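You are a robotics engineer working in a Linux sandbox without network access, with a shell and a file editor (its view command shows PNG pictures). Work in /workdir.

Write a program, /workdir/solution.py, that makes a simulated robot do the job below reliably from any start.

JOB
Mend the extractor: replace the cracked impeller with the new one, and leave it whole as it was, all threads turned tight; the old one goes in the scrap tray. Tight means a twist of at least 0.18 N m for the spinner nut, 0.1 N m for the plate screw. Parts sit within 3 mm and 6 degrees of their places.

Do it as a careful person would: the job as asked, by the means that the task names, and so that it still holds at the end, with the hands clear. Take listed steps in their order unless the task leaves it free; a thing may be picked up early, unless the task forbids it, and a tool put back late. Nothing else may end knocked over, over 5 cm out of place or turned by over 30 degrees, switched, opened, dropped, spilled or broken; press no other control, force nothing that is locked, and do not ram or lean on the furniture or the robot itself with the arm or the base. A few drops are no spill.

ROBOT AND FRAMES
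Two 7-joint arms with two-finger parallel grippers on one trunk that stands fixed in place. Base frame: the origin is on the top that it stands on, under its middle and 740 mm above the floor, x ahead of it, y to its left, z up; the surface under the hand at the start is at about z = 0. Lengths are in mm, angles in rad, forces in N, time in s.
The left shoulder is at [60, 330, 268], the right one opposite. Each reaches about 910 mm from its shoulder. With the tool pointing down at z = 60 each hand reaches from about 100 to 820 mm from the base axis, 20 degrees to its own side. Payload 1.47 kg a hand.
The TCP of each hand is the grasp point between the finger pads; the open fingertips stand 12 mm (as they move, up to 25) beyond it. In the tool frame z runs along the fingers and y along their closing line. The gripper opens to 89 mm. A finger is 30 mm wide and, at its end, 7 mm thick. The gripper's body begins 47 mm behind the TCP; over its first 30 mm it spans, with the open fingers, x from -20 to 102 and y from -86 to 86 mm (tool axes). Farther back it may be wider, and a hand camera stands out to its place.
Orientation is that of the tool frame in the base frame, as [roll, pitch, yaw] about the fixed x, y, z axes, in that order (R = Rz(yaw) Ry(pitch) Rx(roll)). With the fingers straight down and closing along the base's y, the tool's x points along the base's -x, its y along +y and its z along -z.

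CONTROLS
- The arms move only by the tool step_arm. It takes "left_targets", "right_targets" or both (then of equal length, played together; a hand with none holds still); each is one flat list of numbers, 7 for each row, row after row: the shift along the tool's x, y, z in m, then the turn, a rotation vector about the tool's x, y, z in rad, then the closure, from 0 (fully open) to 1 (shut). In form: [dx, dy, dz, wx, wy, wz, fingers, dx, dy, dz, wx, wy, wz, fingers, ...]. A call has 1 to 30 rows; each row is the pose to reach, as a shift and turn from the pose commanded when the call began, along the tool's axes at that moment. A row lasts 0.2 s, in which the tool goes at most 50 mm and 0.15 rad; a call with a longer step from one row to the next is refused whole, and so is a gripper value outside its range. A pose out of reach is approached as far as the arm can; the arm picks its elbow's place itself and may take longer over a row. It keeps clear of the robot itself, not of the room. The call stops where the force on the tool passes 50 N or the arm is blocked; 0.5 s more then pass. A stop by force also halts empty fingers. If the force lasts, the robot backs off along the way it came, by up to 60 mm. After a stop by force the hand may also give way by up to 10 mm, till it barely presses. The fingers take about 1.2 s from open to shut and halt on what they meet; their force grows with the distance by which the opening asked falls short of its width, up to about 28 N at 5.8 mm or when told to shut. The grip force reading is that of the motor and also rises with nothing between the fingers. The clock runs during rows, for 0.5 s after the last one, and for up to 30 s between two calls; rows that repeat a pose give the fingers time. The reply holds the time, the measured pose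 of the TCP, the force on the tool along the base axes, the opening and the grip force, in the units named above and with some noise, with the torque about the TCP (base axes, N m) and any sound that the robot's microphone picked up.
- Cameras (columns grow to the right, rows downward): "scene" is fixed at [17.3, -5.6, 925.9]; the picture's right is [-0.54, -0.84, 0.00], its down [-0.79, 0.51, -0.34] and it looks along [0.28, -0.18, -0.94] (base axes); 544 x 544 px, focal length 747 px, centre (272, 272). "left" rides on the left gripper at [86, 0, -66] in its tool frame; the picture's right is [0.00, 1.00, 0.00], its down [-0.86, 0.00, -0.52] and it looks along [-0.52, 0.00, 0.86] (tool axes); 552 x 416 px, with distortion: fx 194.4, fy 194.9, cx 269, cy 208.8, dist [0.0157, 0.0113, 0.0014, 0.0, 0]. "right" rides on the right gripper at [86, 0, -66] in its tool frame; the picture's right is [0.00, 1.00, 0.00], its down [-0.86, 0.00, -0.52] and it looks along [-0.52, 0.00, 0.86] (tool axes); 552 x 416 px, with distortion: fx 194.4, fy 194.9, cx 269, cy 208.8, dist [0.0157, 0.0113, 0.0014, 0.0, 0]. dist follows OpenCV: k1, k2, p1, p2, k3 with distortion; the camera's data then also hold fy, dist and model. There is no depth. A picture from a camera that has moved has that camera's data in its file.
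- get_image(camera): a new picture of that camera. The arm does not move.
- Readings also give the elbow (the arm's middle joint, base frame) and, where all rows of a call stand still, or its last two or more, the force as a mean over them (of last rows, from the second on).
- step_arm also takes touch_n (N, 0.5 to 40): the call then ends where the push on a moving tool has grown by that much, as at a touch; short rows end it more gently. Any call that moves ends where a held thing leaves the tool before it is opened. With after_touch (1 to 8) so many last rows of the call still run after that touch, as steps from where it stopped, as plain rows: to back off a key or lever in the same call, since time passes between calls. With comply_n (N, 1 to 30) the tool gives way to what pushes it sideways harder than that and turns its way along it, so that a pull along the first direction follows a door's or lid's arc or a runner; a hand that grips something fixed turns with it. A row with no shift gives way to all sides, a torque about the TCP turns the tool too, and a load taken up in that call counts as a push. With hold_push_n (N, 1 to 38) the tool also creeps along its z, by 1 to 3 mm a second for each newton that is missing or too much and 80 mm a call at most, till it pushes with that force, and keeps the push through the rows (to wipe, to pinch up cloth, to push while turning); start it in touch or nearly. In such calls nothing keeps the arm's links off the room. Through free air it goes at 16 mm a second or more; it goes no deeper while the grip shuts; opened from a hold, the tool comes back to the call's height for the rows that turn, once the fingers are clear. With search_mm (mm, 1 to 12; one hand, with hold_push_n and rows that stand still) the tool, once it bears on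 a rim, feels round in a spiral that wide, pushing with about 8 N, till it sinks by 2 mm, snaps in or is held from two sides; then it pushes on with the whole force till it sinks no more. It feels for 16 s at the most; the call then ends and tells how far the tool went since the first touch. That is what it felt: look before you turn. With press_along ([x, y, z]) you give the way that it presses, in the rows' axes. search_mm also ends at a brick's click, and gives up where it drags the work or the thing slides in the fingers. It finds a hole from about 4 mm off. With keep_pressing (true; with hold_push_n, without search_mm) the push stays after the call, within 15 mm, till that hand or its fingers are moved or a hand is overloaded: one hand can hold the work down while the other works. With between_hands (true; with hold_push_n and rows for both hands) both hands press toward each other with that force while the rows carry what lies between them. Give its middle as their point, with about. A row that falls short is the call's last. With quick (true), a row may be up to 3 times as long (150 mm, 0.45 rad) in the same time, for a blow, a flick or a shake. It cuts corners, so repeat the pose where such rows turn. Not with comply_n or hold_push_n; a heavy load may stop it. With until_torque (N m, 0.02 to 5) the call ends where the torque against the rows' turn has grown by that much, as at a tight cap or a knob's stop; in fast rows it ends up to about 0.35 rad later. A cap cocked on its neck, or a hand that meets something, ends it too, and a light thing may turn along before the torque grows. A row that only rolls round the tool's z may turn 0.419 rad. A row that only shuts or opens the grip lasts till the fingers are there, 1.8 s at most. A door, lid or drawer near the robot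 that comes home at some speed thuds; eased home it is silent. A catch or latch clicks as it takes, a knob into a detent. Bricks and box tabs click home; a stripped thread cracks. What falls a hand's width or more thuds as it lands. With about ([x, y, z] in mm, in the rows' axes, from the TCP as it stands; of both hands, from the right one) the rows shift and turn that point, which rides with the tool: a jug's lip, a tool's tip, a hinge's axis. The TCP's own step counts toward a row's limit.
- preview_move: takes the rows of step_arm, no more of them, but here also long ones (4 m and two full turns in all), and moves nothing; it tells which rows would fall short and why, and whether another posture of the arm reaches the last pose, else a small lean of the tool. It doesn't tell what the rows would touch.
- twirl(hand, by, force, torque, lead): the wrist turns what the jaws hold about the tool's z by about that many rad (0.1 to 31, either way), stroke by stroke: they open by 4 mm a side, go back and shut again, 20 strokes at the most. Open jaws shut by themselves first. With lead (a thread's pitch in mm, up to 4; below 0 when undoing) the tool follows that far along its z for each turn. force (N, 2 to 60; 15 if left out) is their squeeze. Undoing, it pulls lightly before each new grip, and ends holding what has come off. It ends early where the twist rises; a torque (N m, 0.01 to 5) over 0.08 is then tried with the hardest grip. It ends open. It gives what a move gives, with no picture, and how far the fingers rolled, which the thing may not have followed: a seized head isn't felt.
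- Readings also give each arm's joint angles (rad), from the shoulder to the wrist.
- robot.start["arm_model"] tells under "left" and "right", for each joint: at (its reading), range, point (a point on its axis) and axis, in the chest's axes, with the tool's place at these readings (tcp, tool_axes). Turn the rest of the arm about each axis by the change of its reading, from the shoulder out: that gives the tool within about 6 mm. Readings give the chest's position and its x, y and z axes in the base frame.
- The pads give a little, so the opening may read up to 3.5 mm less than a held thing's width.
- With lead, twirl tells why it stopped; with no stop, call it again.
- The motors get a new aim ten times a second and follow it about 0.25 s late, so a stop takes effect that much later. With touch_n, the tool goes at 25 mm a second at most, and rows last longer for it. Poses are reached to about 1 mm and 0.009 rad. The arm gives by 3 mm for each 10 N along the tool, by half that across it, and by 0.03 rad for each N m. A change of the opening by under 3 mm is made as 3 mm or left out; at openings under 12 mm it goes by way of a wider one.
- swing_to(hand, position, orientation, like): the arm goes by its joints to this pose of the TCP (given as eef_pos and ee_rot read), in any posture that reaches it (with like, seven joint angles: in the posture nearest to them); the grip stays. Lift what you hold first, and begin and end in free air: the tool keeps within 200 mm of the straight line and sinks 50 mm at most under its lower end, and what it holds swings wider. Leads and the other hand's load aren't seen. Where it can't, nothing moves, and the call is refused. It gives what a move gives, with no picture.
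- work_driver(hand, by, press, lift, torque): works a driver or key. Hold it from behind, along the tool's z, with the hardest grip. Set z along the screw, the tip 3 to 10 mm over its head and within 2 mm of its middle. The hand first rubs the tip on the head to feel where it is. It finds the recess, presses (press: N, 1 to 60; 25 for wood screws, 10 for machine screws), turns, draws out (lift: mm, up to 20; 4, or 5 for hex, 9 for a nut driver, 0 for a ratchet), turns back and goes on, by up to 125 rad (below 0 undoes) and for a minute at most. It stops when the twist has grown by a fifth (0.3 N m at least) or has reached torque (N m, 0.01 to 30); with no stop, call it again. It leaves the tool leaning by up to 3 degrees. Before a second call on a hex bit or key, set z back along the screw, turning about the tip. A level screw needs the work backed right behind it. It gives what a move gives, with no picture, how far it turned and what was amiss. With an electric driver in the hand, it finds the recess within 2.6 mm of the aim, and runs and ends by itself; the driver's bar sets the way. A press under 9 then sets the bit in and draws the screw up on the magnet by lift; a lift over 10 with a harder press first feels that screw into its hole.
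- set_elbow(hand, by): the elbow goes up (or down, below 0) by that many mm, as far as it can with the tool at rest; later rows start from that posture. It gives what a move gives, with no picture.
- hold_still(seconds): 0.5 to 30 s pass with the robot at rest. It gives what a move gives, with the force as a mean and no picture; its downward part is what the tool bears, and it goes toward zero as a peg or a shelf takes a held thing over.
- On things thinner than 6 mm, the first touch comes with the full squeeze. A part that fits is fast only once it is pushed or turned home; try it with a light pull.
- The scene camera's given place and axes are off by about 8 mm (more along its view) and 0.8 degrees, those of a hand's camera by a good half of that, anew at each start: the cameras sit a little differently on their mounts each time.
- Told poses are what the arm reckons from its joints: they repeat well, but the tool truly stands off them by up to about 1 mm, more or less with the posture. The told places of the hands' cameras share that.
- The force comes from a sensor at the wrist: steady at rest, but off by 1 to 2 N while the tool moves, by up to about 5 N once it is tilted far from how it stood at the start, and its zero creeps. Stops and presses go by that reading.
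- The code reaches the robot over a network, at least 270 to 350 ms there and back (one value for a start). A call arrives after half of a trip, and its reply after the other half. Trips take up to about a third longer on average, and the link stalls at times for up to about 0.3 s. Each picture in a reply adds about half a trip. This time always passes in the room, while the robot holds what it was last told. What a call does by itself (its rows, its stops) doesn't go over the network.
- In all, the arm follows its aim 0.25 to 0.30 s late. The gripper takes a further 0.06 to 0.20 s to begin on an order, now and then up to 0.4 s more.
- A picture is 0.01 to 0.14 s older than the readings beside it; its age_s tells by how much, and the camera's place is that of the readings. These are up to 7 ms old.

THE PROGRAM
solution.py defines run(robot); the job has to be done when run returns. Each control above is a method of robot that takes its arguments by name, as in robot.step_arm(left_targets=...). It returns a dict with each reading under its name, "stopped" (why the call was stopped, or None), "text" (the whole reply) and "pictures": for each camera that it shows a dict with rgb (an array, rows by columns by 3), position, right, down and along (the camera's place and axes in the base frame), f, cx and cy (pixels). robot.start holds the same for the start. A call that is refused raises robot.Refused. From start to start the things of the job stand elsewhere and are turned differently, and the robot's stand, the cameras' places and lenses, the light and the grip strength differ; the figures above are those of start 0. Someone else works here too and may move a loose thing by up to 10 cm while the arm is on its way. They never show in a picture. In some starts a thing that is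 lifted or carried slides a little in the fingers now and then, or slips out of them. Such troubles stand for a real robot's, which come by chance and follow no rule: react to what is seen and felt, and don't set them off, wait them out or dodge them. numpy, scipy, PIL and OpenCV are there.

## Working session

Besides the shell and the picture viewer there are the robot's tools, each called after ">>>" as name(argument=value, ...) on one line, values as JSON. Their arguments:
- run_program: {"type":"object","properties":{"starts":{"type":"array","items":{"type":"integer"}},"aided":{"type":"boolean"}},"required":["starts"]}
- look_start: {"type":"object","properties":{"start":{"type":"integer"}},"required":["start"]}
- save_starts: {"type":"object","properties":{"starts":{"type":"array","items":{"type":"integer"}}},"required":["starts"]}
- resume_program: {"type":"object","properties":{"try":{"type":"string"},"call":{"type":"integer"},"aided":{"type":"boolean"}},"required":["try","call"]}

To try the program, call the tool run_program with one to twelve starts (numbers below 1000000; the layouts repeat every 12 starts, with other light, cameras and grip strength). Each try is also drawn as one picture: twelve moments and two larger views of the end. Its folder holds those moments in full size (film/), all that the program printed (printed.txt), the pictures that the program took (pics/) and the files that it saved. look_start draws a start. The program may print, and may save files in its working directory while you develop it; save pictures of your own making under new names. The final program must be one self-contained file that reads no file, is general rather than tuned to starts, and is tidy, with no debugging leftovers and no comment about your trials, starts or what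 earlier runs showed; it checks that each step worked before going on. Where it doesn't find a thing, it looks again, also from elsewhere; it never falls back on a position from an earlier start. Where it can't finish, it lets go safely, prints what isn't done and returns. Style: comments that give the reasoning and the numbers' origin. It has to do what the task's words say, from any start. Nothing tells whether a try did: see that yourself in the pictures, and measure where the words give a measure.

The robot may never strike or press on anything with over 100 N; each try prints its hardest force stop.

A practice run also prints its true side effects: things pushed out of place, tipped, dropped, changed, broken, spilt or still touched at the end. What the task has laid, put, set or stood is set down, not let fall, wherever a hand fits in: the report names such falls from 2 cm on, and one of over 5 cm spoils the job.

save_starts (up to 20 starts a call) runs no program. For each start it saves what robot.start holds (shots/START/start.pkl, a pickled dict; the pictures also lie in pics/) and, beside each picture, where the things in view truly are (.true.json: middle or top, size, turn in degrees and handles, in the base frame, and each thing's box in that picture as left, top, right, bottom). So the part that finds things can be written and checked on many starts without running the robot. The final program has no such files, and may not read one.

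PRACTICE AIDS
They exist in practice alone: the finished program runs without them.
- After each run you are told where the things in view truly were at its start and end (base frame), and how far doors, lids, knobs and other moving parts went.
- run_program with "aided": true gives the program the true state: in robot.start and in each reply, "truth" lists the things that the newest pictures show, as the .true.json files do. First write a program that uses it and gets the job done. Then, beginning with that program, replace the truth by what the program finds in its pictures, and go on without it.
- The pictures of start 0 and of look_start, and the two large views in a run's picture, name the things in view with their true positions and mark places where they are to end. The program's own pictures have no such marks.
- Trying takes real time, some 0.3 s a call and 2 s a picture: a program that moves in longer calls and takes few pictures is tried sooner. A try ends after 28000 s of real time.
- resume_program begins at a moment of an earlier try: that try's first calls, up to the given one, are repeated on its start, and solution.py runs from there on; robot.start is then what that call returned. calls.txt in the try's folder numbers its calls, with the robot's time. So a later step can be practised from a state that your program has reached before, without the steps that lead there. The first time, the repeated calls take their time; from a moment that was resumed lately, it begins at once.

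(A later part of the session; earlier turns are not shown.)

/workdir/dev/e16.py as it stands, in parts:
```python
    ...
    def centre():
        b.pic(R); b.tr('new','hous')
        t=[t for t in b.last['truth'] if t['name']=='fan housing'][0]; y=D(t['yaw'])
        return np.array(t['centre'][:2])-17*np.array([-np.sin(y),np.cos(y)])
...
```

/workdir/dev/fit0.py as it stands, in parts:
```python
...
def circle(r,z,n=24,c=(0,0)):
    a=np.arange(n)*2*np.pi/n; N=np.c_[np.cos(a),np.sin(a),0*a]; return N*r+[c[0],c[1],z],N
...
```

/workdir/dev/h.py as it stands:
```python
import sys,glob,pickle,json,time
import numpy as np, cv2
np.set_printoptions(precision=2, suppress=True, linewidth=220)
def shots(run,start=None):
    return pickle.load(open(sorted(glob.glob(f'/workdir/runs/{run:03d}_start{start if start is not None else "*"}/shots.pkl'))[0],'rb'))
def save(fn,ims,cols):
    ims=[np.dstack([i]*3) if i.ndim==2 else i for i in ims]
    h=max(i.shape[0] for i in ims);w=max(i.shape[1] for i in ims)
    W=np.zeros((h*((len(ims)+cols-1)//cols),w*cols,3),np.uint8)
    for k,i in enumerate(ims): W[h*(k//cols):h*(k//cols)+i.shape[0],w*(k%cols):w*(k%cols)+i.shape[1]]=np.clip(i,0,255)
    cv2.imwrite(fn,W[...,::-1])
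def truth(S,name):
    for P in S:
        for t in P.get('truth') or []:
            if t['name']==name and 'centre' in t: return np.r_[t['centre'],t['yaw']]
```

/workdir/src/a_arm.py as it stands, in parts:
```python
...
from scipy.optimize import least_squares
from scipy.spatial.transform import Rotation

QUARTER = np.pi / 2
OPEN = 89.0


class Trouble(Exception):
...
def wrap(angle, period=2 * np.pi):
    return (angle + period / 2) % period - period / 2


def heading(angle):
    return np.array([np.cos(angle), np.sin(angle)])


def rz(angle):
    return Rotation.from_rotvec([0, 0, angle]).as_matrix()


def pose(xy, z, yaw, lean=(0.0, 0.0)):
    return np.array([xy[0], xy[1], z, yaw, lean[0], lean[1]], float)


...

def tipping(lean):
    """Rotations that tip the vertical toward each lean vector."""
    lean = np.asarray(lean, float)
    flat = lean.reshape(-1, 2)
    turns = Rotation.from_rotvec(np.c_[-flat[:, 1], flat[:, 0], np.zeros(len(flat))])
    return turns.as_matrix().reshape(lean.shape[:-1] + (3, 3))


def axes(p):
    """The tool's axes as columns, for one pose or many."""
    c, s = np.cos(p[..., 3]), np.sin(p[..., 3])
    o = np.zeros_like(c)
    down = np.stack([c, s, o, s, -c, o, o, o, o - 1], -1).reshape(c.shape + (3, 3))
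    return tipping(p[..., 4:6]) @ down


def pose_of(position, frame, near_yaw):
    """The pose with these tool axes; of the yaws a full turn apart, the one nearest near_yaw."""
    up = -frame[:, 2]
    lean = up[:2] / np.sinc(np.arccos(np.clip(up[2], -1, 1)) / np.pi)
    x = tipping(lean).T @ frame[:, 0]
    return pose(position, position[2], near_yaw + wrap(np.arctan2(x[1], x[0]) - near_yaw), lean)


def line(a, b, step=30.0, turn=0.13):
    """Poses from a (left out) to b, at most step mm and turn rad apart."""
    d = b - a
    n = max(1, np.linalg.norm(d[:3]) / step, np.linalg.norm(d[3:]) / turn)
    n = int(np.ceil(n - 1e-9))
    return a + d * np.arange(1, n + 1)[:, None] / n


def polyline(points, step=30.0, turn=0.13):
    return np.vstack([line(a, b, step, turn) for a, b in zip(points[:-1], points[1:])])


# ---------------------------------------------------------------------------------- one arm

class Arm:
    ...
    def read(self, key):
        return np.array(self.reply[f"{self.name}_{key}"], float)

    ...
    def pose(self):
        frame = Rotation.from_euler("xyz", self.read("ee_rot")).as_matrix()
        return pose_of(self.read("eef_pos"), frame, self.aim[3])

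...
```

View /workdir/v1.png

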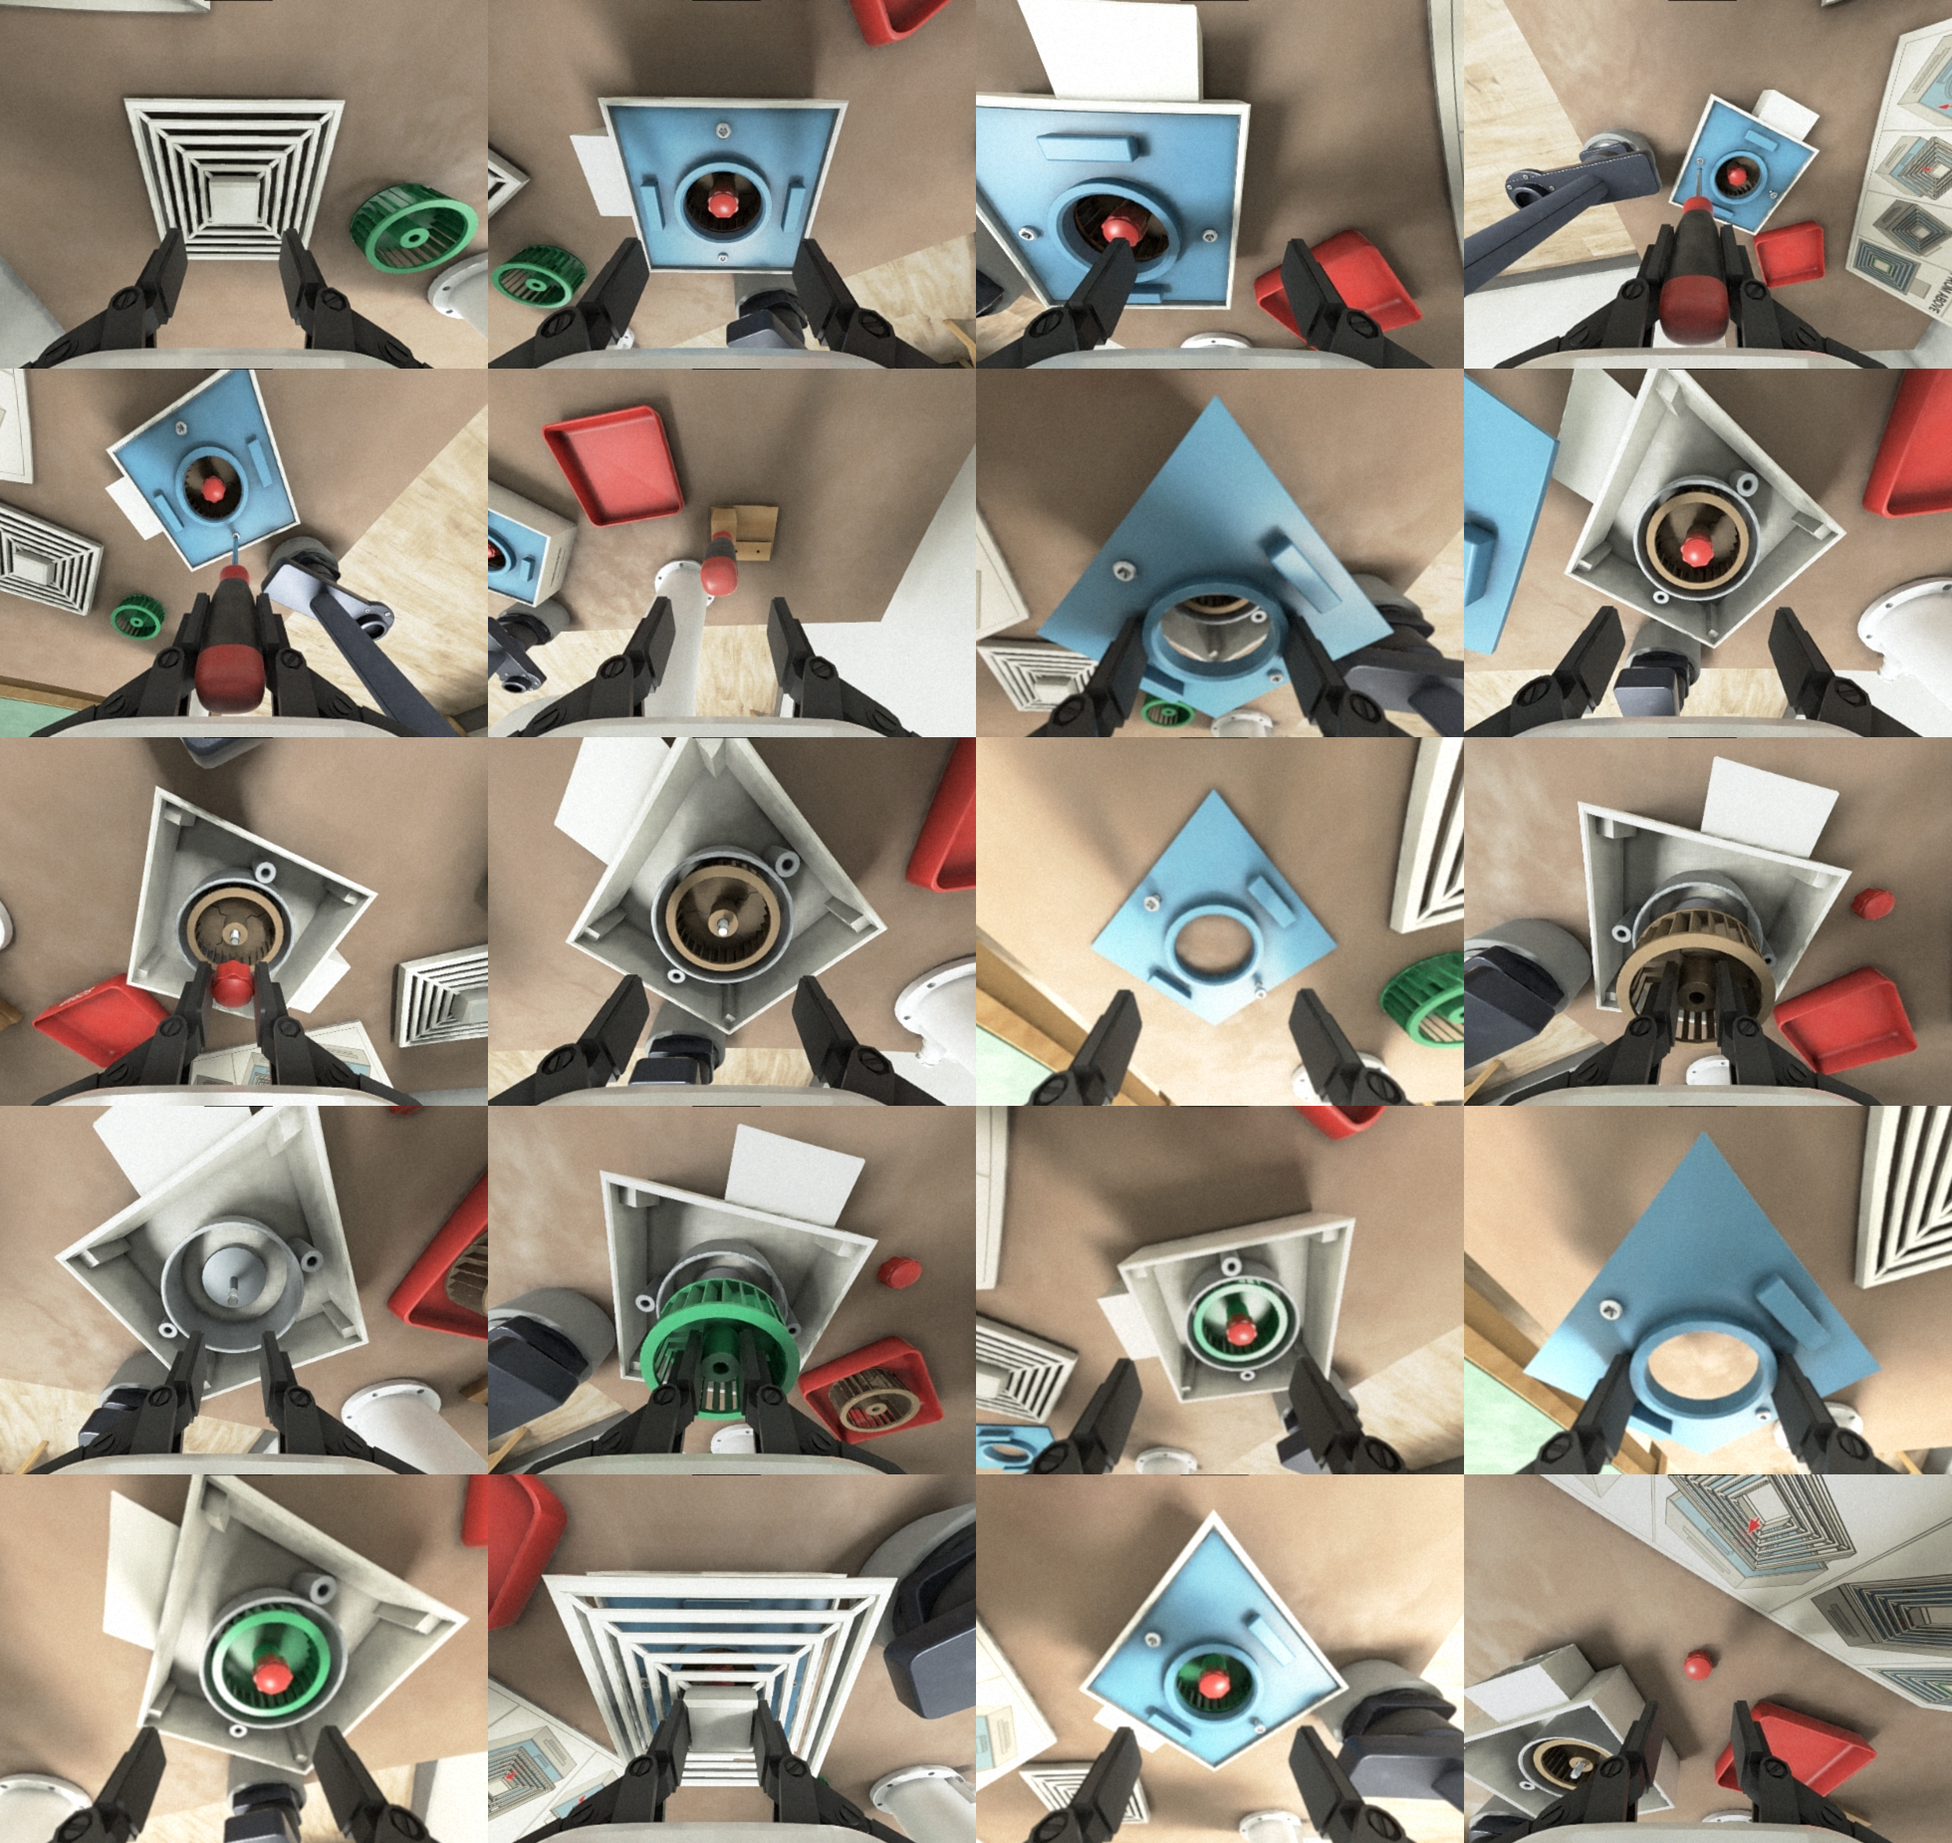

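```bash
cd /workdir; python - <<'E'
import re
s=open('src/a_arm.py').read()
a=s.index('def tipping'); b=s.index('def line(')
s=s[:a]+'''def tipping(lean):
    """Rotations that tip the vertical toward each lean vector."""
    flat = np.reshape(lean, (-1, 2))
    turns = Rotation.from_rotvec(np.c_[-flat[:, 1], flat[:, 0], np.zeros(len(flat))])
    return turns.as_matrix().reshape(np.shape(lean)[:-1] + (3, 3))


def frame(p):
    """The axes of one pose or many, as columns, with z up."""
    c, s = np.cos(p[..., 3]), np.sin(p[..., 3])
    o = np.zeros_like(c)
    return tipping(p[..., 4:6]) @ np.stack([c, -s, o, s, c, o, o, o, o + 1], -1).reshape(c.shape + (3, 3))


def pose_of(position, axes, near_yaw):
    """The pose with these axes; of the yaws a full turn apart, the one nearest near_yaw."""
    lean = axes[:2, 2] / np.sinc(np.arccos(np.clip(axes[2, 2], -1, 1)) / np.pi)
    x = tipping(lean).T @ axes[:, 0]
    return pose(position, position[2], near_yaw + wrap(np.arctan2(x[1], x[0]) - near_yaw), lean)


def place(p, points):
    """Points given in the axes of pose p, in the base frame."""
    return p[:3] + np.asarray(points, float) @ frame(p).T


def compose(a, b):
    """Pose b, given in the axes of pose a, in the base frame."""
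    return pose_of(place(a, b[:3]), frame(a) @ frame(b), a[3] + b[3])


def inverse(p):
    return pose_of(-p[:3] @ frame(p), frame(p).T, -p[3])


'''+s[b:]
s=s.replace('''def rz(angle):
    return Rotation.from_rotvec([0, 0, angle]).as_matrix()


''','')
s=s.replace('OPEN = 89.0\n','OPEN = 89.0\nFLIP = np.diag([1.0, -1.0, -1.0])  # from a pose\'s axes (z up) to the tool\'s (z along the fingers)\n')
s=s[:s.index('# ---------------------------------------------------------------------------------- one arm')]
open('src/a_geo.py','w').write(s)
E
rm src/a_arm.py
cat > src/b_see.py <<'E'
# ---------------------------------------------------------------------------------- the parts

class Edge:
    """Points on a visible edge of a part, with their outward normals, in the part's axes.

    With a width it is a bright strip of that width, else a step down in the colour channel.
    Where the camera stands outside a side wall, the outline runs along the wall's foot instead.
    """

    def __init__(self, outline, channel, width=0.0, foot=None):
        self.points, self.normals = outline
        self.channel, self.width = channel, width
        self.foot = None if foot is None else foot[0]


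def square(half, z, half_y=None, count=12):
    half_y = half if half_y is None else half_y
    t, one = np.linspace(-0.85, 0.85, count), np.ones(count)
    unit = np.vstack([np.c_[one, t], np.c_[t, one], np.c_[-one, t], np.c_[t, -one]])
    normals = np.c_[np.trunc(unit), np.zeros(4 * count)]
    return np.c_[unit * [half, half_y], np.full(4 * count, z)], normals


def ring(radius, z, centre=(0.0, 0.0), count=36):
    normals = np.c_[heading(np.arange(count) * 2 * np.pi / count).T, np.zeros(count)]
    return normals * radius + [centre[0], centre[1], z], normals


class Part:
    """A thing's shape and, once it is known, its pose.

    period: the turn after which it looks the same (0: round); half, height: the box around it;
    grip: (height of the TCP over its underside, width between the pads, opening to come in with).
    """

    def __init__(self, name, half, height, period, edges, grip=None):
        self.name, self.half, self.height = name, np.broadcast_to(half, 2), height
        self.period, self.edges, self.grip = period, edges, grip
        self.pose = None


# ---------------------------------------------------------------------------------- pictures

# Mixes of red, green and blue in which each part stands out from the table and its neighbours.
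CHANNELS = {"white": (0.1, 0.4, 0.5), "red": (1.0, -1.0, 0.0), "green": (-0.6, 1.0, 0.0), "blue": (-1.0, 0.2, 0.8)}


def finger_reach(width):
    """How far the fingertips stand beyond the TCP: they swing on 52 mm links."""
    return np.sqrt(52.0 ** 2 - ((width - 20) / 2) ** 2) - 26.75


class View:
    """One picture of a hand camera. mount is that camera's shared, calibrated mounting error."""

    def __init__(self, picture, tool, width, mount):
        self.rgb = picture["rgb"].astype(np.float32)
        self.told_origin = np.array(picture["position"], float)
        self.told_axes = np.array([picture["right"], picture["down"], picture["along"]], float).T
        self.focal = np.array([picture["f"], picture.get("fy", picture["f"])])
        self.centre = np.array([picture["cx"], picture["cy"]])
        self.dist = np.array(picture.get("dist", np.zeros(5)), float)
        self.tool, self.mount, self.planes = tool, mount, {}

        # The fingers, their links and the gripper's body (from 27 mm behind the TCP) hide the rest.
        clear = np.ones(self.rgb.shape[:2], np.uint8)
        inner, tip = width / 2 - 1, -finger_reach(width) - 1
        for side in (-1, 1):
            for outline in (((inner, tip), (inner + 9, tip), (inner, 25), (inner + 17, 25)),
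                            ((inner, 8), (inner + 26, 8), (inner - 8, 45), (inner + 50, 45))):
                corners = [(x, side * y, z) for x in (-17, 17) for y, z in outline]
                pixels = self.project(place(tool, corners), np.zeros(6))
                cv2.fillConvexPoly(clear, cv2.convexHull(pixels.astype(np.int32)), 0)
        clear[int(self.project(place(tool, (0, 0, 38)), np.zeros(6))[1]):] = 0
        self.clear = cv2.erode(clear, np.ones((11, 11), np.uint8), borderValue=0)

    def camera(self, mount=None):
        mount = self.mount if mount is None else mount
        return (self.told_origin + self.told_axes @ mount[:3],
                self.told_axes @ Rotation.from_rotvec(mount[3:]).as_matrix())

    def project(self, points, mount=None):
        origin, axes = self.camera(mount)
        c = (np.asarray(points) - origin) @ axes
        depth = np.maximum(c[..., 2], 0.3 * np.abs(c[..., :2]).max(-1) + 1e-6)  # keeps what is behind outside
        x, y = c[..., 0] / depth, c[..., 1] / depth
        k1, k2, p1, p2, k3 = self.dist
        r2 = x * x + y * y
        gain = 1 + r2 * (k1 + r2 * (k2 + r2 * k3))
        return self.centre + self.focal * np.stack([x * gain + 2 * p1 * x * y + p2 * (r2 + 2 * x * x),
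                                                    y * gain + 2 * p2 * x * y + p1 * (r2 + 2 * y * y)], -1)

    def plane(self, channel):
        if channel not in self.planes:
            self.planes[channel] = self.rgb @ np.float32(CHANNELS[channel])
        return self.planes[channel]

    def sample(self, image, pixels):
        pixels = np.asarray(pixels, np.float32)
        flat = pixels.reshape(-1, pixels.shape[-2], 2)
        return cv2.remap(image, flat, None, cv2.INTER_LINEAR).reshape(pixels.shape[:-1] + image.shape[2:])

    def sees(self, pixels):
        return self.sample(self.clear, pixels) > 0

    def trace(self, edge, points, normals, reach):
        """Seeks the edge within reach pixels across each expected point.

        Returns the pixels found, the directions sought in, which were in view and which showed it.
        """
        pixels = self.project(points)
        along = self.project(points + np.cross(normals, [0, 0, 1])) - pixels
        along /= np.linalg.norm(along, axis=1, keepdims=True) + 1e-9
        across = along[:, ::-1] * [1, -1]
        scale = np.sum((self.project(points + normals) - pixels) * across, 1)
        across *= np.sign(scale)[:, None]
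        steps = np.arange(-reach, reach + 0.1, 0.25)

        def drop(offset):
            def profile(shift):
                spots = pixels[:, None] + (steps + (offset + shift)[:, None])[..., None] * across[:, None]
                return sum(self.sample(self.plane(edge.channel), spots + a * along[:, None]) for a in (-1.5, 0, 1.5))
            return (profile(-0.75) - profile(0.75)) / 3

        half = edge.width * np.abs(scale) / 2
        strength = np.maximum(drop(half), 0)
        if edge.width:
            strength = np.sqrt(strength * np.maximum(-drop(-half), 0))
        strength = ndimage.gaussian_filter1d(strength, 2, axis=1, mode="nearest")
        best = strength.argmax(1)
        inside = np.clip(best, 1, len(steps) - 2)
        before, peak, after = (strength[np.arange(len(points)), inside + k] for k in (-1, 0, 1))
        fine = np.clip((before - after) / (2 * (before - 2 * peak + after) - 1e-6), -1, 1)
        found = pixels + (steps[inside] + 0.25 * fine)[:, None] * across
        visible = self.sees(pixels)
        return found, across, visible, visible & (best == inside) & (peak > 5)  # 5: above the grain


def grid(centre, half, cell, z):
    """A level grid of points; rows run along y, columns along x."""
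    half = np.broadcast_to(half, 2)
    x, y = (centre[k] + cell * np.arange(-(half[k] // cell), half[k] // cell + 1) for k in (0, 1))
    return np.stack(np.broadcast_arrays(x[None], y[:, None], float(z)), -1)


def stencil(edge_list, yaw, cell):
    """What the edges look like from straight above: +1 on their bright side, -1 on the dark one."""
    band = 2.5 * cell
    size = int((max(np.linalg.norm(e.points[:, :2], axis=1).max() + e.width for e in edge_list) + band) / cell) + 1
    spots = grid((0, 0), size * cell, cell, 0) @ frame(pose((0, 0), 0, yaw))
    image = np.zeros(spots.shape[:2], np.float32)
    for edge in edge_list:
        apart, nearest = cKDTree(edge.points[:, :2]).query(spots[..., :2])
        out = np.sum((spots - edge.points[nearest]) * edge.normals[nearest], -1)
        if edge.width:
            out = np.abs(out) - edge.width / 2
        spacing = np.linalg.norm(edge.points[1] - edge.points[0])
        near = (np.abs(out) < band) & (apart < band + edge.width / 2 + spacing / 2)
        image[near] = np.clip(-2 * out[near] / cell, -1, 1)
    used = image != 0
    image[used] -= image[used].mean()
    return image / np.linalg.norm(image), used.astype(np.float32)


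def search(views, part, z, centre, half):
    """The best match for a part that stands at height z, within half of centre: (pose, score).

    Each picture is laid flat at the height of the part's first edge and correlated with the
    stencil. Only a real part lies at the same place in all of them; the leaflet's prints do not.
    """
    level = part.edges[0].points[0, 2]
    edge_list = [e for e in part.edges if abs(e.points[0, 2] - level) < 3]
    cell = float(np.clip(part.half[0] / 20, 1, 2.5))
    spots = grid(centre, np.add(half, 1.5 * part.half[0]), cell, z + level)
    yaws = np.arange(0, part.period, 0.06) if part.period else [0.0]
    stencils = [stencil(edge_list, yaw, cell) for yaw in yaws]
    scores, turns = [], []
    for view in views:
        pixels = view.project(spots)
        seen = view.sees(pixels)
        flat = view.sample(view.plane(edge_list[0].channel), pixels)
        flat = np.where(seen, flat - np.median(flat[seen]) if seen.any() else 0, 0).astype(np.float32)
        used = np.max([u for _, u in stencils], 0)
        mean, power = (cv2.filter2D(f, -1, used / used.sum()) for f in (flat, flat * flat))
        spread = np.sqrt(np.maximum(power - mean * mean, 0) + 10 ** 2)  # 10: less is no contrast
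        match = np.array([cv2.filter2D(flat, -1, s) / np.sqrt(u.sum()) for s, u in stencils]) / spread
        scores.append(match.max(0))
        turns.append(match.argmax(0))
    # Uncalibrated cameras disagree by up to 8 mm.
    slack = np.ones((int(16 / cell) + 1,) * 2, np.uint8)
    votes = sum(cv2.dilate(np.maximum(s, 0) ** 3, slack) for s in scores)
    votes[np.any(np.abs(spots[..., :2] - centre[:2]) > half, -1)] = 0
    scores = np.array(scores) * (votes > 0.9 * votes.max())
    k, row, column = np.unravel_index(scores.argmax(), scores.shape)
    return pose(spots[row, column], z, yaws[turns[k][row, column]]), float(scores[k, row, column])


# How far each of a pose's six numbers may be off before a fit (0: it is taken as known).
STANDING = np.array([20, 20, 0, 0.3, 0, 0])
ANY_HEIGHT = np.array([20, 20, 20, 0.3, 0, 0])
LOOSE = np.array([20, 20, 20, 0.3, 0.1, 0.1])
MOUNTING = np.array([5, 5, 5, 0.01, 0.01, 0.01])  # as the cameras are said to be off


def fit(views, part, guess, doubt=STANDING, reach=6.0, calibrate=False):
    """Fits the part's edges to the pictures: (pose, share of the points in view that agree).

    With calibrate, the mounting error of the camera that took them is fitted too, and stored.
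    """
    doubt = np.r_[doubt * [1, 1, 1, part.period > 0, 1, 1], MOUNTING * calibrate]
    free = doubt > 0
    prior = np.r_[guess, np.zeros(6)]
    now = np.r_[guess, views[0].mount]

    def misses(values):
        trial = now.copy()
        trial[free] = values
        return np.concatenate([np.sum((view.project(place(trial, points), trial[6:] if calibrate else None)
                                       - found) * across, 1) for view, points, found, across in matches])

    for pixels in (reach, 0.6 * reach, 3, 2.5):
        matches, in_view = [], 0
        for view in views:
            eye = (view.camera()[0] - now[:3]) @ frame(now)
            rows = []
            for edge in part.edges:
                points = edge.points
                if edge.foot is not None:
                    outside = np.sum((eye - points) * edge.normals, 1) > 0
                    points = np.where(outside[:, None], edge.foot, points)
                found, across, visible, good = view.trace(edge, place(now, points), edge.normals @ frame(now).T, pixels)
                rows.append((points[good], found[good], across[good]))
                in_view += visible.sum()
            matches.append((view, *map(np.vstack, zip(*rows))))
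        if sum(len(m[1]) for m in matches) < 10:
            return np.array(guess), 0.0
        now[free] = least_squares(lambda v: np.r_[misses(v), (v - prior[free]) / doubt[free]], now[free],
                                  loss="cauchy", f_scale=pixels / 6, x_scale=doubt[free], max_nfev=15).x
        if calibrate:
            views[0].mount[:] = now[6:]
    return now[:6], float(np.sum(np.abs(misses(now[free])) < 1.2) / in_view)


E
sed -i 's/^from scipy.spatial.transform/from scipy.spatial import cKDTree\nfrom scipy.spatial.transform/' src/a_geo.py
cat >> dev/h.py <<'E'
def src(*names):
    for n in names: exec(compile(open(glob.glob(f'/workdir/src/{n}*.py')[0]).read(),n,'exec'),globals())
def view(P,mount=None):
    o=np.array(P['position']);C=np.array([P['right'],P['down'],P['along']]).T
    a=np.arctan2(.52,.854); M=np.array([[0,1,0],[-np.cos(a),0,-np.sin(a)],[-np.sin(a),0,np.cos(a)]]).T
    tool=P['pose'] if 'pose' in P else pose_of(P['p'],P['R']@FLIP,0)
    return View(P,tool,P['w'],np.zeros(6) if mount is None else mount)
def draw(v,part,p,scale=2,box=None):
    im=cv2.resize(v.rgb.astype(np.uint8),None,fx=scale,fy=scale,interpolation=cv2.INTER_CUBIC)
    im[cv2.resize(v.clear,None,fx=scale,fy=scale)==0,2]=255
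    eye=(v.camera()[0]-p[:3])@frame(p); allp=[]
    for e in part.edges:
        pts=e.points
        if e.foot is not None: pts=np.where((np.sum((eye-pts)*e.normals,1)>0)[:,None],e.foot,pts)
        uv=(v.project(place(p,pts))+.5)*scale-.5; allp.append(uv)
        for q in uv: cv2.circle(im,(int(q[0]*8),int(q[1]*8)),10,(255,0,255),-1,cv2.LINE_AA,3)
    if box:
        c=np.vstack(allp).mean(0); im=cv2.getRectSubPix(im,(box,box),(float(c[0]),float(c[1])))
    return im
E
cat > src/c_parts.py <<'E'
def make_parts():
    """The parts' measures, taken from close pictures and by touch."""
    louvres = [Edge(square(half, 15.8), "white", 6.0) for half in (63.05, 51.7, 40.3, 29.1)]
    return [
        Part("housing", 80, 62, QUARTER, [Edge(square(78, 62, count=20), "white", 4.0)]),
        Part("grille", 80, 32, QUARTER, louvres + [Edge(square(21, 31, count=6), "white")], (43, 42, 62)),
        Part("plate", 75.5, 15, QUARTER, [Edge(square(75.5, 4, count=20), "blue", foot=square(75.5, 0, count=20))], (20.5, 82, OPEN)),
        Part("nut", 14, 20, 0, [Edge(ring(13, 17), "red", foot=ring(14, 0))], (30, 27.6, 44)),
        Part("old impeller", 44, 34, 0, [Edge(ring(39.75, 34), "white", 8.5)], (38, 23.3, 38)),
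        Part("new impeller", 44, 34, 0, [Edge(ring(39.75, 34), "green", 8.5)], (38, 23.3, 38)),
        Part("tray", (75, 65), 30, np.pi, [Edge(square(75, 30, 65), "red", foot=square(72, 0, 62))]),
        Part("driver", 17, 205, 0, [Edge(ring(14, 195), "red")], (172, 29.6, 55)),
    ]


E
cat > t.py <<'E'
exec(open('dev/h.py').read()); src('a','b','c')
PT={p.name:p for p in make_parts()}
for s in range(12,24):
    S=shots(32,s); V=[view(P) for P in S]
    for n,tn,z in (('grille','fan grille',58),('new impeller','new impeller',0),('tray','scrap tray',0),('driver','cross screwdriver',12)):
        t=time.process_time(); p,sc=search(V,PT[n],z,np.array([180,0]),np.array([240,560])); t=time.process_time()-t
        T=truth(S,tn)
        print(s,n,'err',p[:2]-T[:2],'yaw %.1f'%np.degrees(wrap(p[3]-np.radians(T[3]),PT[n].period or 1e-9)),'score %.2f t %.2f'%(sc,t),[round(search([v],PT[n],z,T[:2],12)[1],2) for v in V])
E
python t.py
```

```text
12 grille err [2.5 8. ] yaw 1.1 score 0.72 t 1.33 [0.71, 0.22, 0.49, 0.1, 0.31, 0.1]
12 new impeller err [3.2 3.6] yaw 0.0 score 0.66 t 0.25 [0.79, 0.25, 0.8, 0.3, 0.66, 0.77]
12 tray err [3.5 1.5] yaw 1.2 score 0.78 t 2.16 [0.15, 0.22, 0.0, 0.78, 0.36, 0.76]
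12 driver err [11. 11.] yaw -0.0 score 0.53 t 0.84 [0.0, 0.0, 0.0, 0.54, 0.0, 0.0]
13 grille err [0.5 2.5] yaw 0.9 score 0.71 t 1.22 [0.63, 0.07, 0.46, 0.57, 0.72, 0.67]
13 new impeller err [9. 6.] yaw -0.0 score 0.79 t 0.26 [0.71, 0.53, 0.81, 0.3, 0.76, 0.8]
13 tray err [ 5.5 -0.5] yaw 1.4 score 0.79 t 2.13 [0.05, 0.11, 0.0, 0.78, 0.45, 0.77]
13 driver err [-1.  4.] yaw -0.0 score 0.55 t 0.86 [0.0, 0.0, 0.0, 0.55, 0.0, 0.0]
14 grille err [ 6.5 -2.5] yaw 0.8 score 0.80 t 1.24 [0.77, 0.28, 0.69, 0.47, 0.63, 0.81]
14 new impeller err [8.8 0.2] yaw 0.0 score 0.85 t 0.25 [0.77, 0.36, 0.85, 0.29, 0.73, 0.83]
14 tray err [2.  2.5] yaw 0.2 score 0.87 t 2.10 [0.37, 0.44, 0.0, 0.81, 0.66, 0.87]
14 driver err [11.  2.] yaw -0.0 score 0.48 t 0.84 [0.0, 0.0, 0.0, 0.48, 0.0, 0.43]
15 grille err [-2. -1.] yaw -0.5 score 0.84 t 1.20 [0.75, 0.08, 0.7, 0.36, 0.49, 0.44]
15 new impeller err [-1.  -0.6] yaw 0.0 score 0.84 t 0.25 [0.73, 0.47, 0.81, 0.42, 0.71, 0.77]
15 tray err [ 3.5 -1.5] yaw -1.9 score 0.80 t 2.11 [0.03, 0.16, 0.0, 0.8, 0.37, 0.72]
15 driver err [224. 481.] yaw 0.0 score 0.42 t 0.84 [0.0, 0.0, 0.0, 0.02, 0.0, 0.2]
16 grille err [-5. -4.] yaw 0.6 score 0.67 t 1.16 [0.61, 0.42, 0.64, 0.39, 0.53, 0.45]
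16 new impeller err [-1.6 -4.4] yaw -0.0 score 0.73 t 0.24 [0.74, 0.0, 0.67, 0.66, 0.7, 0.51]
16 tray err [  4.  -11.5] yaw 1.3 score 0.67 t 2.03 [0.57, 0.41, 0.51, 0.09, 0.66, 0.36]
16 driver err [  1. -11.] yaw 0.0 score 0.61 t 0.84 [0.39, 0.51, 0.61, 0.0, 0.0, 0.0]
17 grille err [-1.5  1. ] yaw -1.2 score 0.30 t 1.16 [0.66, 0.45, 0.62, 0.41, 0.67, 0.68]
17 new impeller err [6.2 1. ] yaw 0.0 score 0.63 t 0.24 [0.71, 0.47, 0.84, 0.0, 0.79, 0.81]
17 tray err [-1. -5.] yaw 1.8 score 0.74 t 2.04 [0.3, 0.31, 0.08, 0.72, 0.55, 0.73]
17 driver err [-8.  3.] yaw 0.0 score 0.59 t 0.81 [0.0, 0.0, 0.0, 0.59, 0.0, 0.27]
18 grille err [-10.   0.] yaw 1.0 score 0.69 t 1.15 [0.65, 0.13, 0.64, 0.22, 0.67, 0.69]
18 new impeller err [-8.  -2.8] yaw -0.0 score 0.78 t 0.24 [0.75, 0.74, 0.78, 0.27, 0.85, 0.4]
18 tray err [-5.  -1.5] yaw -0.7 score 0.72 t 2.01 [0.53, 0.3, 0.12, 0.6, 0.51, 0.72]
18 driver err [-8.  8.] yaw -0.0 score 0.57 t 0.80 [0.0, 0.0, 0.0, 0.57, 0.0, 0.55]
19 grille err [0.5 5. ] yaw -1.5 score 0.67 t 1.15 [0.67, 0.0, 0.57, 0.54, 0.62, 0.53]
19 new impeller err [3.  1.8] yaw -0.0 score 0.82 t 0.24 [0.68, 0.71, 0.0, 0.8, 0.84, 0.82]
19 tray err [1.5 1. ] yaw -0.4 score 0.84 t 1.95 [0.81, 0.49, 0.59, 0.51, 0.86, 0.6]
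19 driver err [-7.  0.] yaw -0.0 score 0.47 t 0.82 [0.39, 0.26, 0.0, 0.0, 0.47, 0.47]
20 grille err [-9.5  7.5] yaw -1.3 score 0.67 t 1.18 [0.59, 0.09, 0.67, 0.46, 0.44, 0.5]
20 new impeller err [-3.4 -2.8] yaw -0.0 score 0.89 t 0.24 [0.79, 0.77, 0.84, 0.81, 0.85, 0.86]
20 tray err [-0.5  8. ] yaw 1.1 score 0.82 t 2.04 [0.0, 0.17, 0.0, 0.79, 0.28, 0.76]
20 driver err [263.  87.] yaw -0.0 score 0.03 t 0.83 [0.0, 0.0, 0.0, 0.03, 0.0, -0.0]
21 grille err [ 6.  -5.5] yaw -0.5 score 0.59 t 1.20 [0.58, 0.27, 0.52, 0.4, 0.58, 0.63]
21 new impeller err [8. 1.] yaw -0.0 score 0.84 t 0.24 [0.0, 0.08, 0.0, 0.81, 0.53, 0.73]
21 tray err [ 1.5 -6. ] yaw -0.6 score 0.73 t 2.09 [0.81, 0.51, 0.75, 0.37, 0.73, 0.43]
21 driver err [ 5. -2.] yaw 0.0 score 0.61 t 0.82 [0.57, 0.0, 0.26, 0.0, 0.61, 0.16]
22 grille err [-2.   7.5] yaw 0.4 score 0.80 t 1.18 [0.76, 0.0, 0.66, 0.56, 0.67, 0.54]
22 new impeller err [-3.6  6.8] yaw 0.0 score 0.79 t 0.25 [0.78, 0.0, 0.78, 0.0, 0.75, 0.72]
22 tray err [ 3. -2.] yaw 1.7 score 0.64 t 2.14 [0.19, 0.18, 0.01, 0.63, 0.39, 0.6]
22 driver err [212. 518.] yaw -0.0 score 0.37 t 0.86 [0.0, 0.0, 0.0, 0.07, 0.0, 0.17]
23 grille err [1. 1.] yaw 0.4 score 0.80 t 1.26 [0.8, 0.31, 0.59, 0.09, 0.51, 0.56]
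23 new impeller err [-0.4  2.2] yaw -0.0 score 0.85 t 0.26 [0.81, 0.29, 0.83, 0.3, 0.73, 0.81]
23 tray err [-1. -2.] yaw 0.4 score 0.83 t 2.12 [0.16, 0.34, 0.0, 0.85, 0.54, 0.77]
23 driver err [-1.  2.] yaw 0.0 score 0.49 t 0.84 [0.0, 0.0, 0.0, 0.49, 0.0, 0.0]
```

```bash
cd /workdir; cat >> dev/h.py <<'E'
def fake(tool,w=89,rgb=None):
    a=np.arctan2(.52,.854); M=np.array([[0,1,0],[-np.cos(a),0,-np.sin(a)],[-np.sin(a),0,np.cos(a)]]).T
    R=frame(tool)@FLIP; C=R@M
    P=dict(rgb=np.zeros((416,552,3),np.uint8) if rgb is None else rgb,position=tool[:3]+R@[86.4,0,-66.6],right=C[:,0],down=C[:,1],along=C[:,2],f=194.4,fy=194.9,cx=269,cy=208.8,dist=[0.0157,0.0113,0.0014,0,0])
    return View(P,tool,w,np.zeros(6))
E
cat > t.py <<'E'
exec(open('dev/h.py').read()); src('a','b','c')
ims=[]
G=grid((200,0),(300,640),4,207)
for tools in ([pose((300,-330),390,.45),pose((300,-110),390,-.15)],[pose((280,-330),390,.6),pose((280,-120),390,0)],[pose((280,-330),390,.6),pose((280,-330),390,-.6),pose((280,-100),390,0)]):
  for z in (207,30):
    G[...,2]=z
    im=np.zeros(G.shape[:2]+(3,))
    for k,t in enumerate(tools):
        v=fake(t); im[...,k]=v.sees(v.project(G))*200
    for x,y in [(92,-513),(137,-471),(114,-423),(59,-457),(293,-347),(196,-435),(56,-104),(133,-102),(70,-464),(60,-330),(0,0)]: cv2.circle(im,(int((x+100)/4),int((y+640)/4)),3,(255,255,255),-1)
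    ims.append(im.transpose(1,0,2)[::-1,::-1])
save('v2.png',ims,2)
ims=[]
G=grid((200,0),(480,800),5,0)
for s in (12,16,19,20):
    for P in shots(32,s)[0::1]:
        v=view(P); px=v.project(G); seen=v.sees(px); I=v.sample(cv2.GaussianBlur(v.rgb,(0,0),1.2),px)
        L=np.log(I+5); c=np.stack([L[...,0]-L[...,1],L[...,1]-L[...,2],L[...,1]],-1)
        near=seen&(G[...,0]>100)&(G[...,0]<340)&(np.abs(G[...,1])<450); ref=np.median(c[near],0)
        d=c-ref; im=128+d*[1500,1500,150]; im[~seen]=0; ims.append(im.transpose(1,0,2)[::-1,::-1]); print(s,ref)
save('v1.png',ims,6)
E
python t.py
```

```text
12 [0.13 0.16 5.12]
12 [0.14 0.17 4.94]
12 [0.14 0.17 4.88]
12 [0.11 0.15 5.02]
12 [0.11 0.15 5.08]
12 [0.11 0.15 5.03]
16 [0.17 0.16 4.8 ]
16 [0.16 0.14 4.84]
16 [0.16 0.15 4.82]
16 [0.12 0.14 4.85]
16 [0.12 0.13 4.85]
16 [0.12 0.13 4.88]
19 [0.1  0.11 4.84]
19 [0.09 0.1  4.89]
19 [0.09 0.1  4.89]
19 [0.15 0.15 4.82]
19 [0.15 0.15 4.83]
19 [0.15 0.15 4.74]
20 [0.11 0.11 4.7 ]
20 [0.12 0.12 4.52]
20 [0.11 0.11 4.71]
20 [0.11 0.12 5.01]
20 [0.11 0.12 5.03]
20 [0.11 0.12 5.04]
```

View /workdir/v1.png

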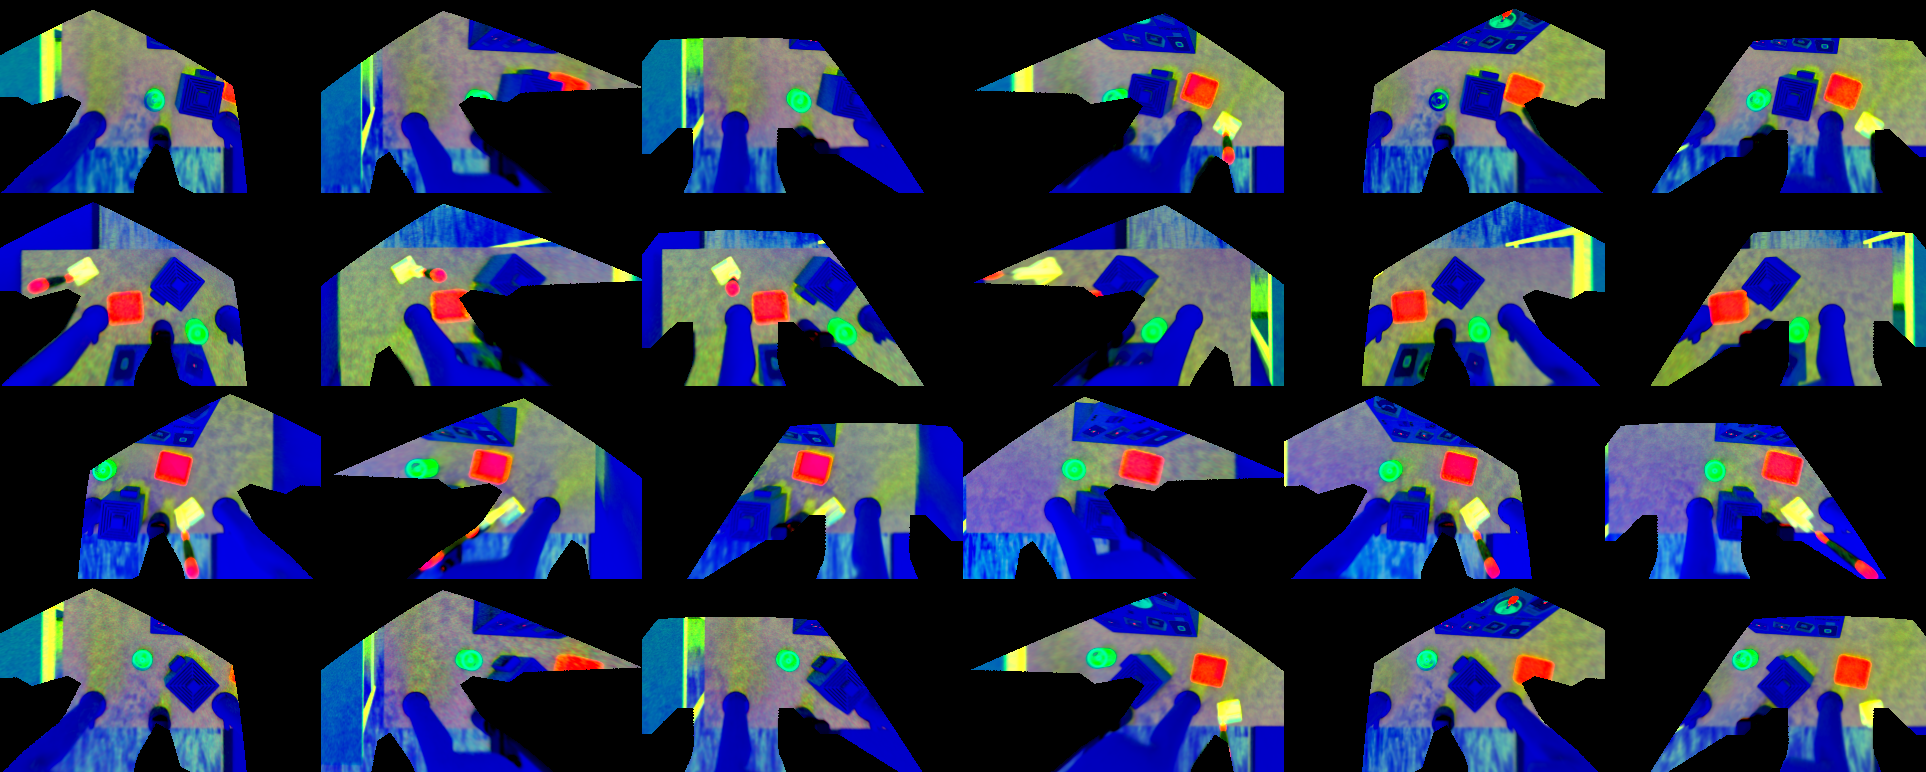

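View /workdir/v2.png

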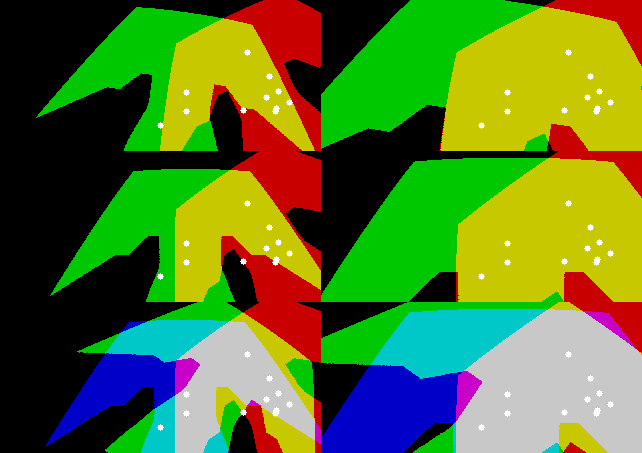

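```bash
cd /workdir; cat runs/0*/printed.txt | grep -o "stopped in row.*" | sed 's/row [0-9]*/row N/' | cut -c1-200 | sort | uniq -c | sort -rn | head -20; grep -h -i "torque\|left the tool" runs/0*/printed.txt | cut -c1-330 | head -8
cat > t.py <<'E'
exec(open('dev/h.py').read()); src('a','b','c')
ims=[]
for r,i in ((16,0),(18,0),(18,3),(27,5)):
    P=shots(r)[i]; ims.append(cv2.resize(np.ascontiguousarray(P['rgb'][130:370,205:335]),None,fx=3.5,fy=3.5,interpolation=cv2.INTER_CUBIC))
S=shots(6); print([(P['cam'],P.get('p')) for P in S])
for P in S[-3:-1]: ims.append(cv2.resize(np.ascontiguousarray(P['rgb'][60:300,205:335]),None,fx=3.5,fy=3.5,interpolation=cv2.INTER_CUBIC))
save('v1.png',ims[:2]+ims[3:5],4)
E
python t.py
```

```text
      9 stopped in row N (left hand): the force on the tool changed by as much as was asked; the commanded pose now lies on the row's line, as far along as the tool got
      6 stopped in row N (right hand): the force on the tool changed by as much as was asked; the commanded pose now lies on the row's line, as far along as the tool got
      2 stopped in row N (right hand): the torque grew by the amount asked; the commanded pose is now the measured one
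      1 stopped in row N (right hand): the held thing left the tool; the commanded pose is now the measured one
      1 stopped in row N (right hand): the force on the tool passed its limit at 55 N (the readings are from after the stop); the commanded pose is now the measured one
      1 stopped in row N (left hand): the force on the tool changed by as much as was asked; the commanded pose now lies on the row's line, as far along as the tool got"] stopped in row 9 (left hand): the for
 #8 t=122.2 p [ 197.7 -424.2  221.1] yaw -2.6 F [0.1, 0.0, -0.8] M [0.01, 0.0, 0.0] w 19.5 g 23.0 stopped in row 7 (right hand): the held thing left the tool; the commanded pose is now the measured one
slow rt 2.3 #47 t=915.0 p [175.9 -52.7  63.6] yaw 159.0 F [-0.3, 1.0, 0.2] M [0.17, -0.04, 0.01] w 27.2 g 27.7 stopped in row 2 (right hand): the torque grew by the amount asked; the commanded pose is now the measured one
slow rt 5.1 #31 t=1287.8 p [221.1 -94.2 226.1] yaw 143.6 F [0.5, 0.6, 0.4] M [-0.13, 0.04, 0.0] w 29.2 g 27.5 stopped in row 8 (right hand): the torque grew by the amount asked; the commanded pose is now the measured one
[('left', array([235. ,  15.3, 329.9])), ('left', array([175.8, -44.9, 220. ])), ('left', array([175. , -44.7, 220.7])), ('left', array([174.4, -45.2, 219.9])), ('left', array([174.9, -44.7, 220. ])), ('left', array([175.4, -45. , 150.2])), ('left', array([174.5, -44.9, 150.2])), ('left', array([175.2, -44.5, 149.5])), ('left', array([174.9, -44.9, 150.5])), ('left', array([174.5, -44.6, 110.2])), ('left', array([246.1, -95. , 109.7])), ('right', array([ 259.6, -456.9,  330.2])), ('right', array([ 198.6, -416.3,  299.5])), ('right', array([ 199.4, -417.5,  250.5])), ('right', array([ 199.3, -417.2,  250. ])), ('right', array([ 198.6, -417.3,  250. ])), ('scene',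 None)]
```

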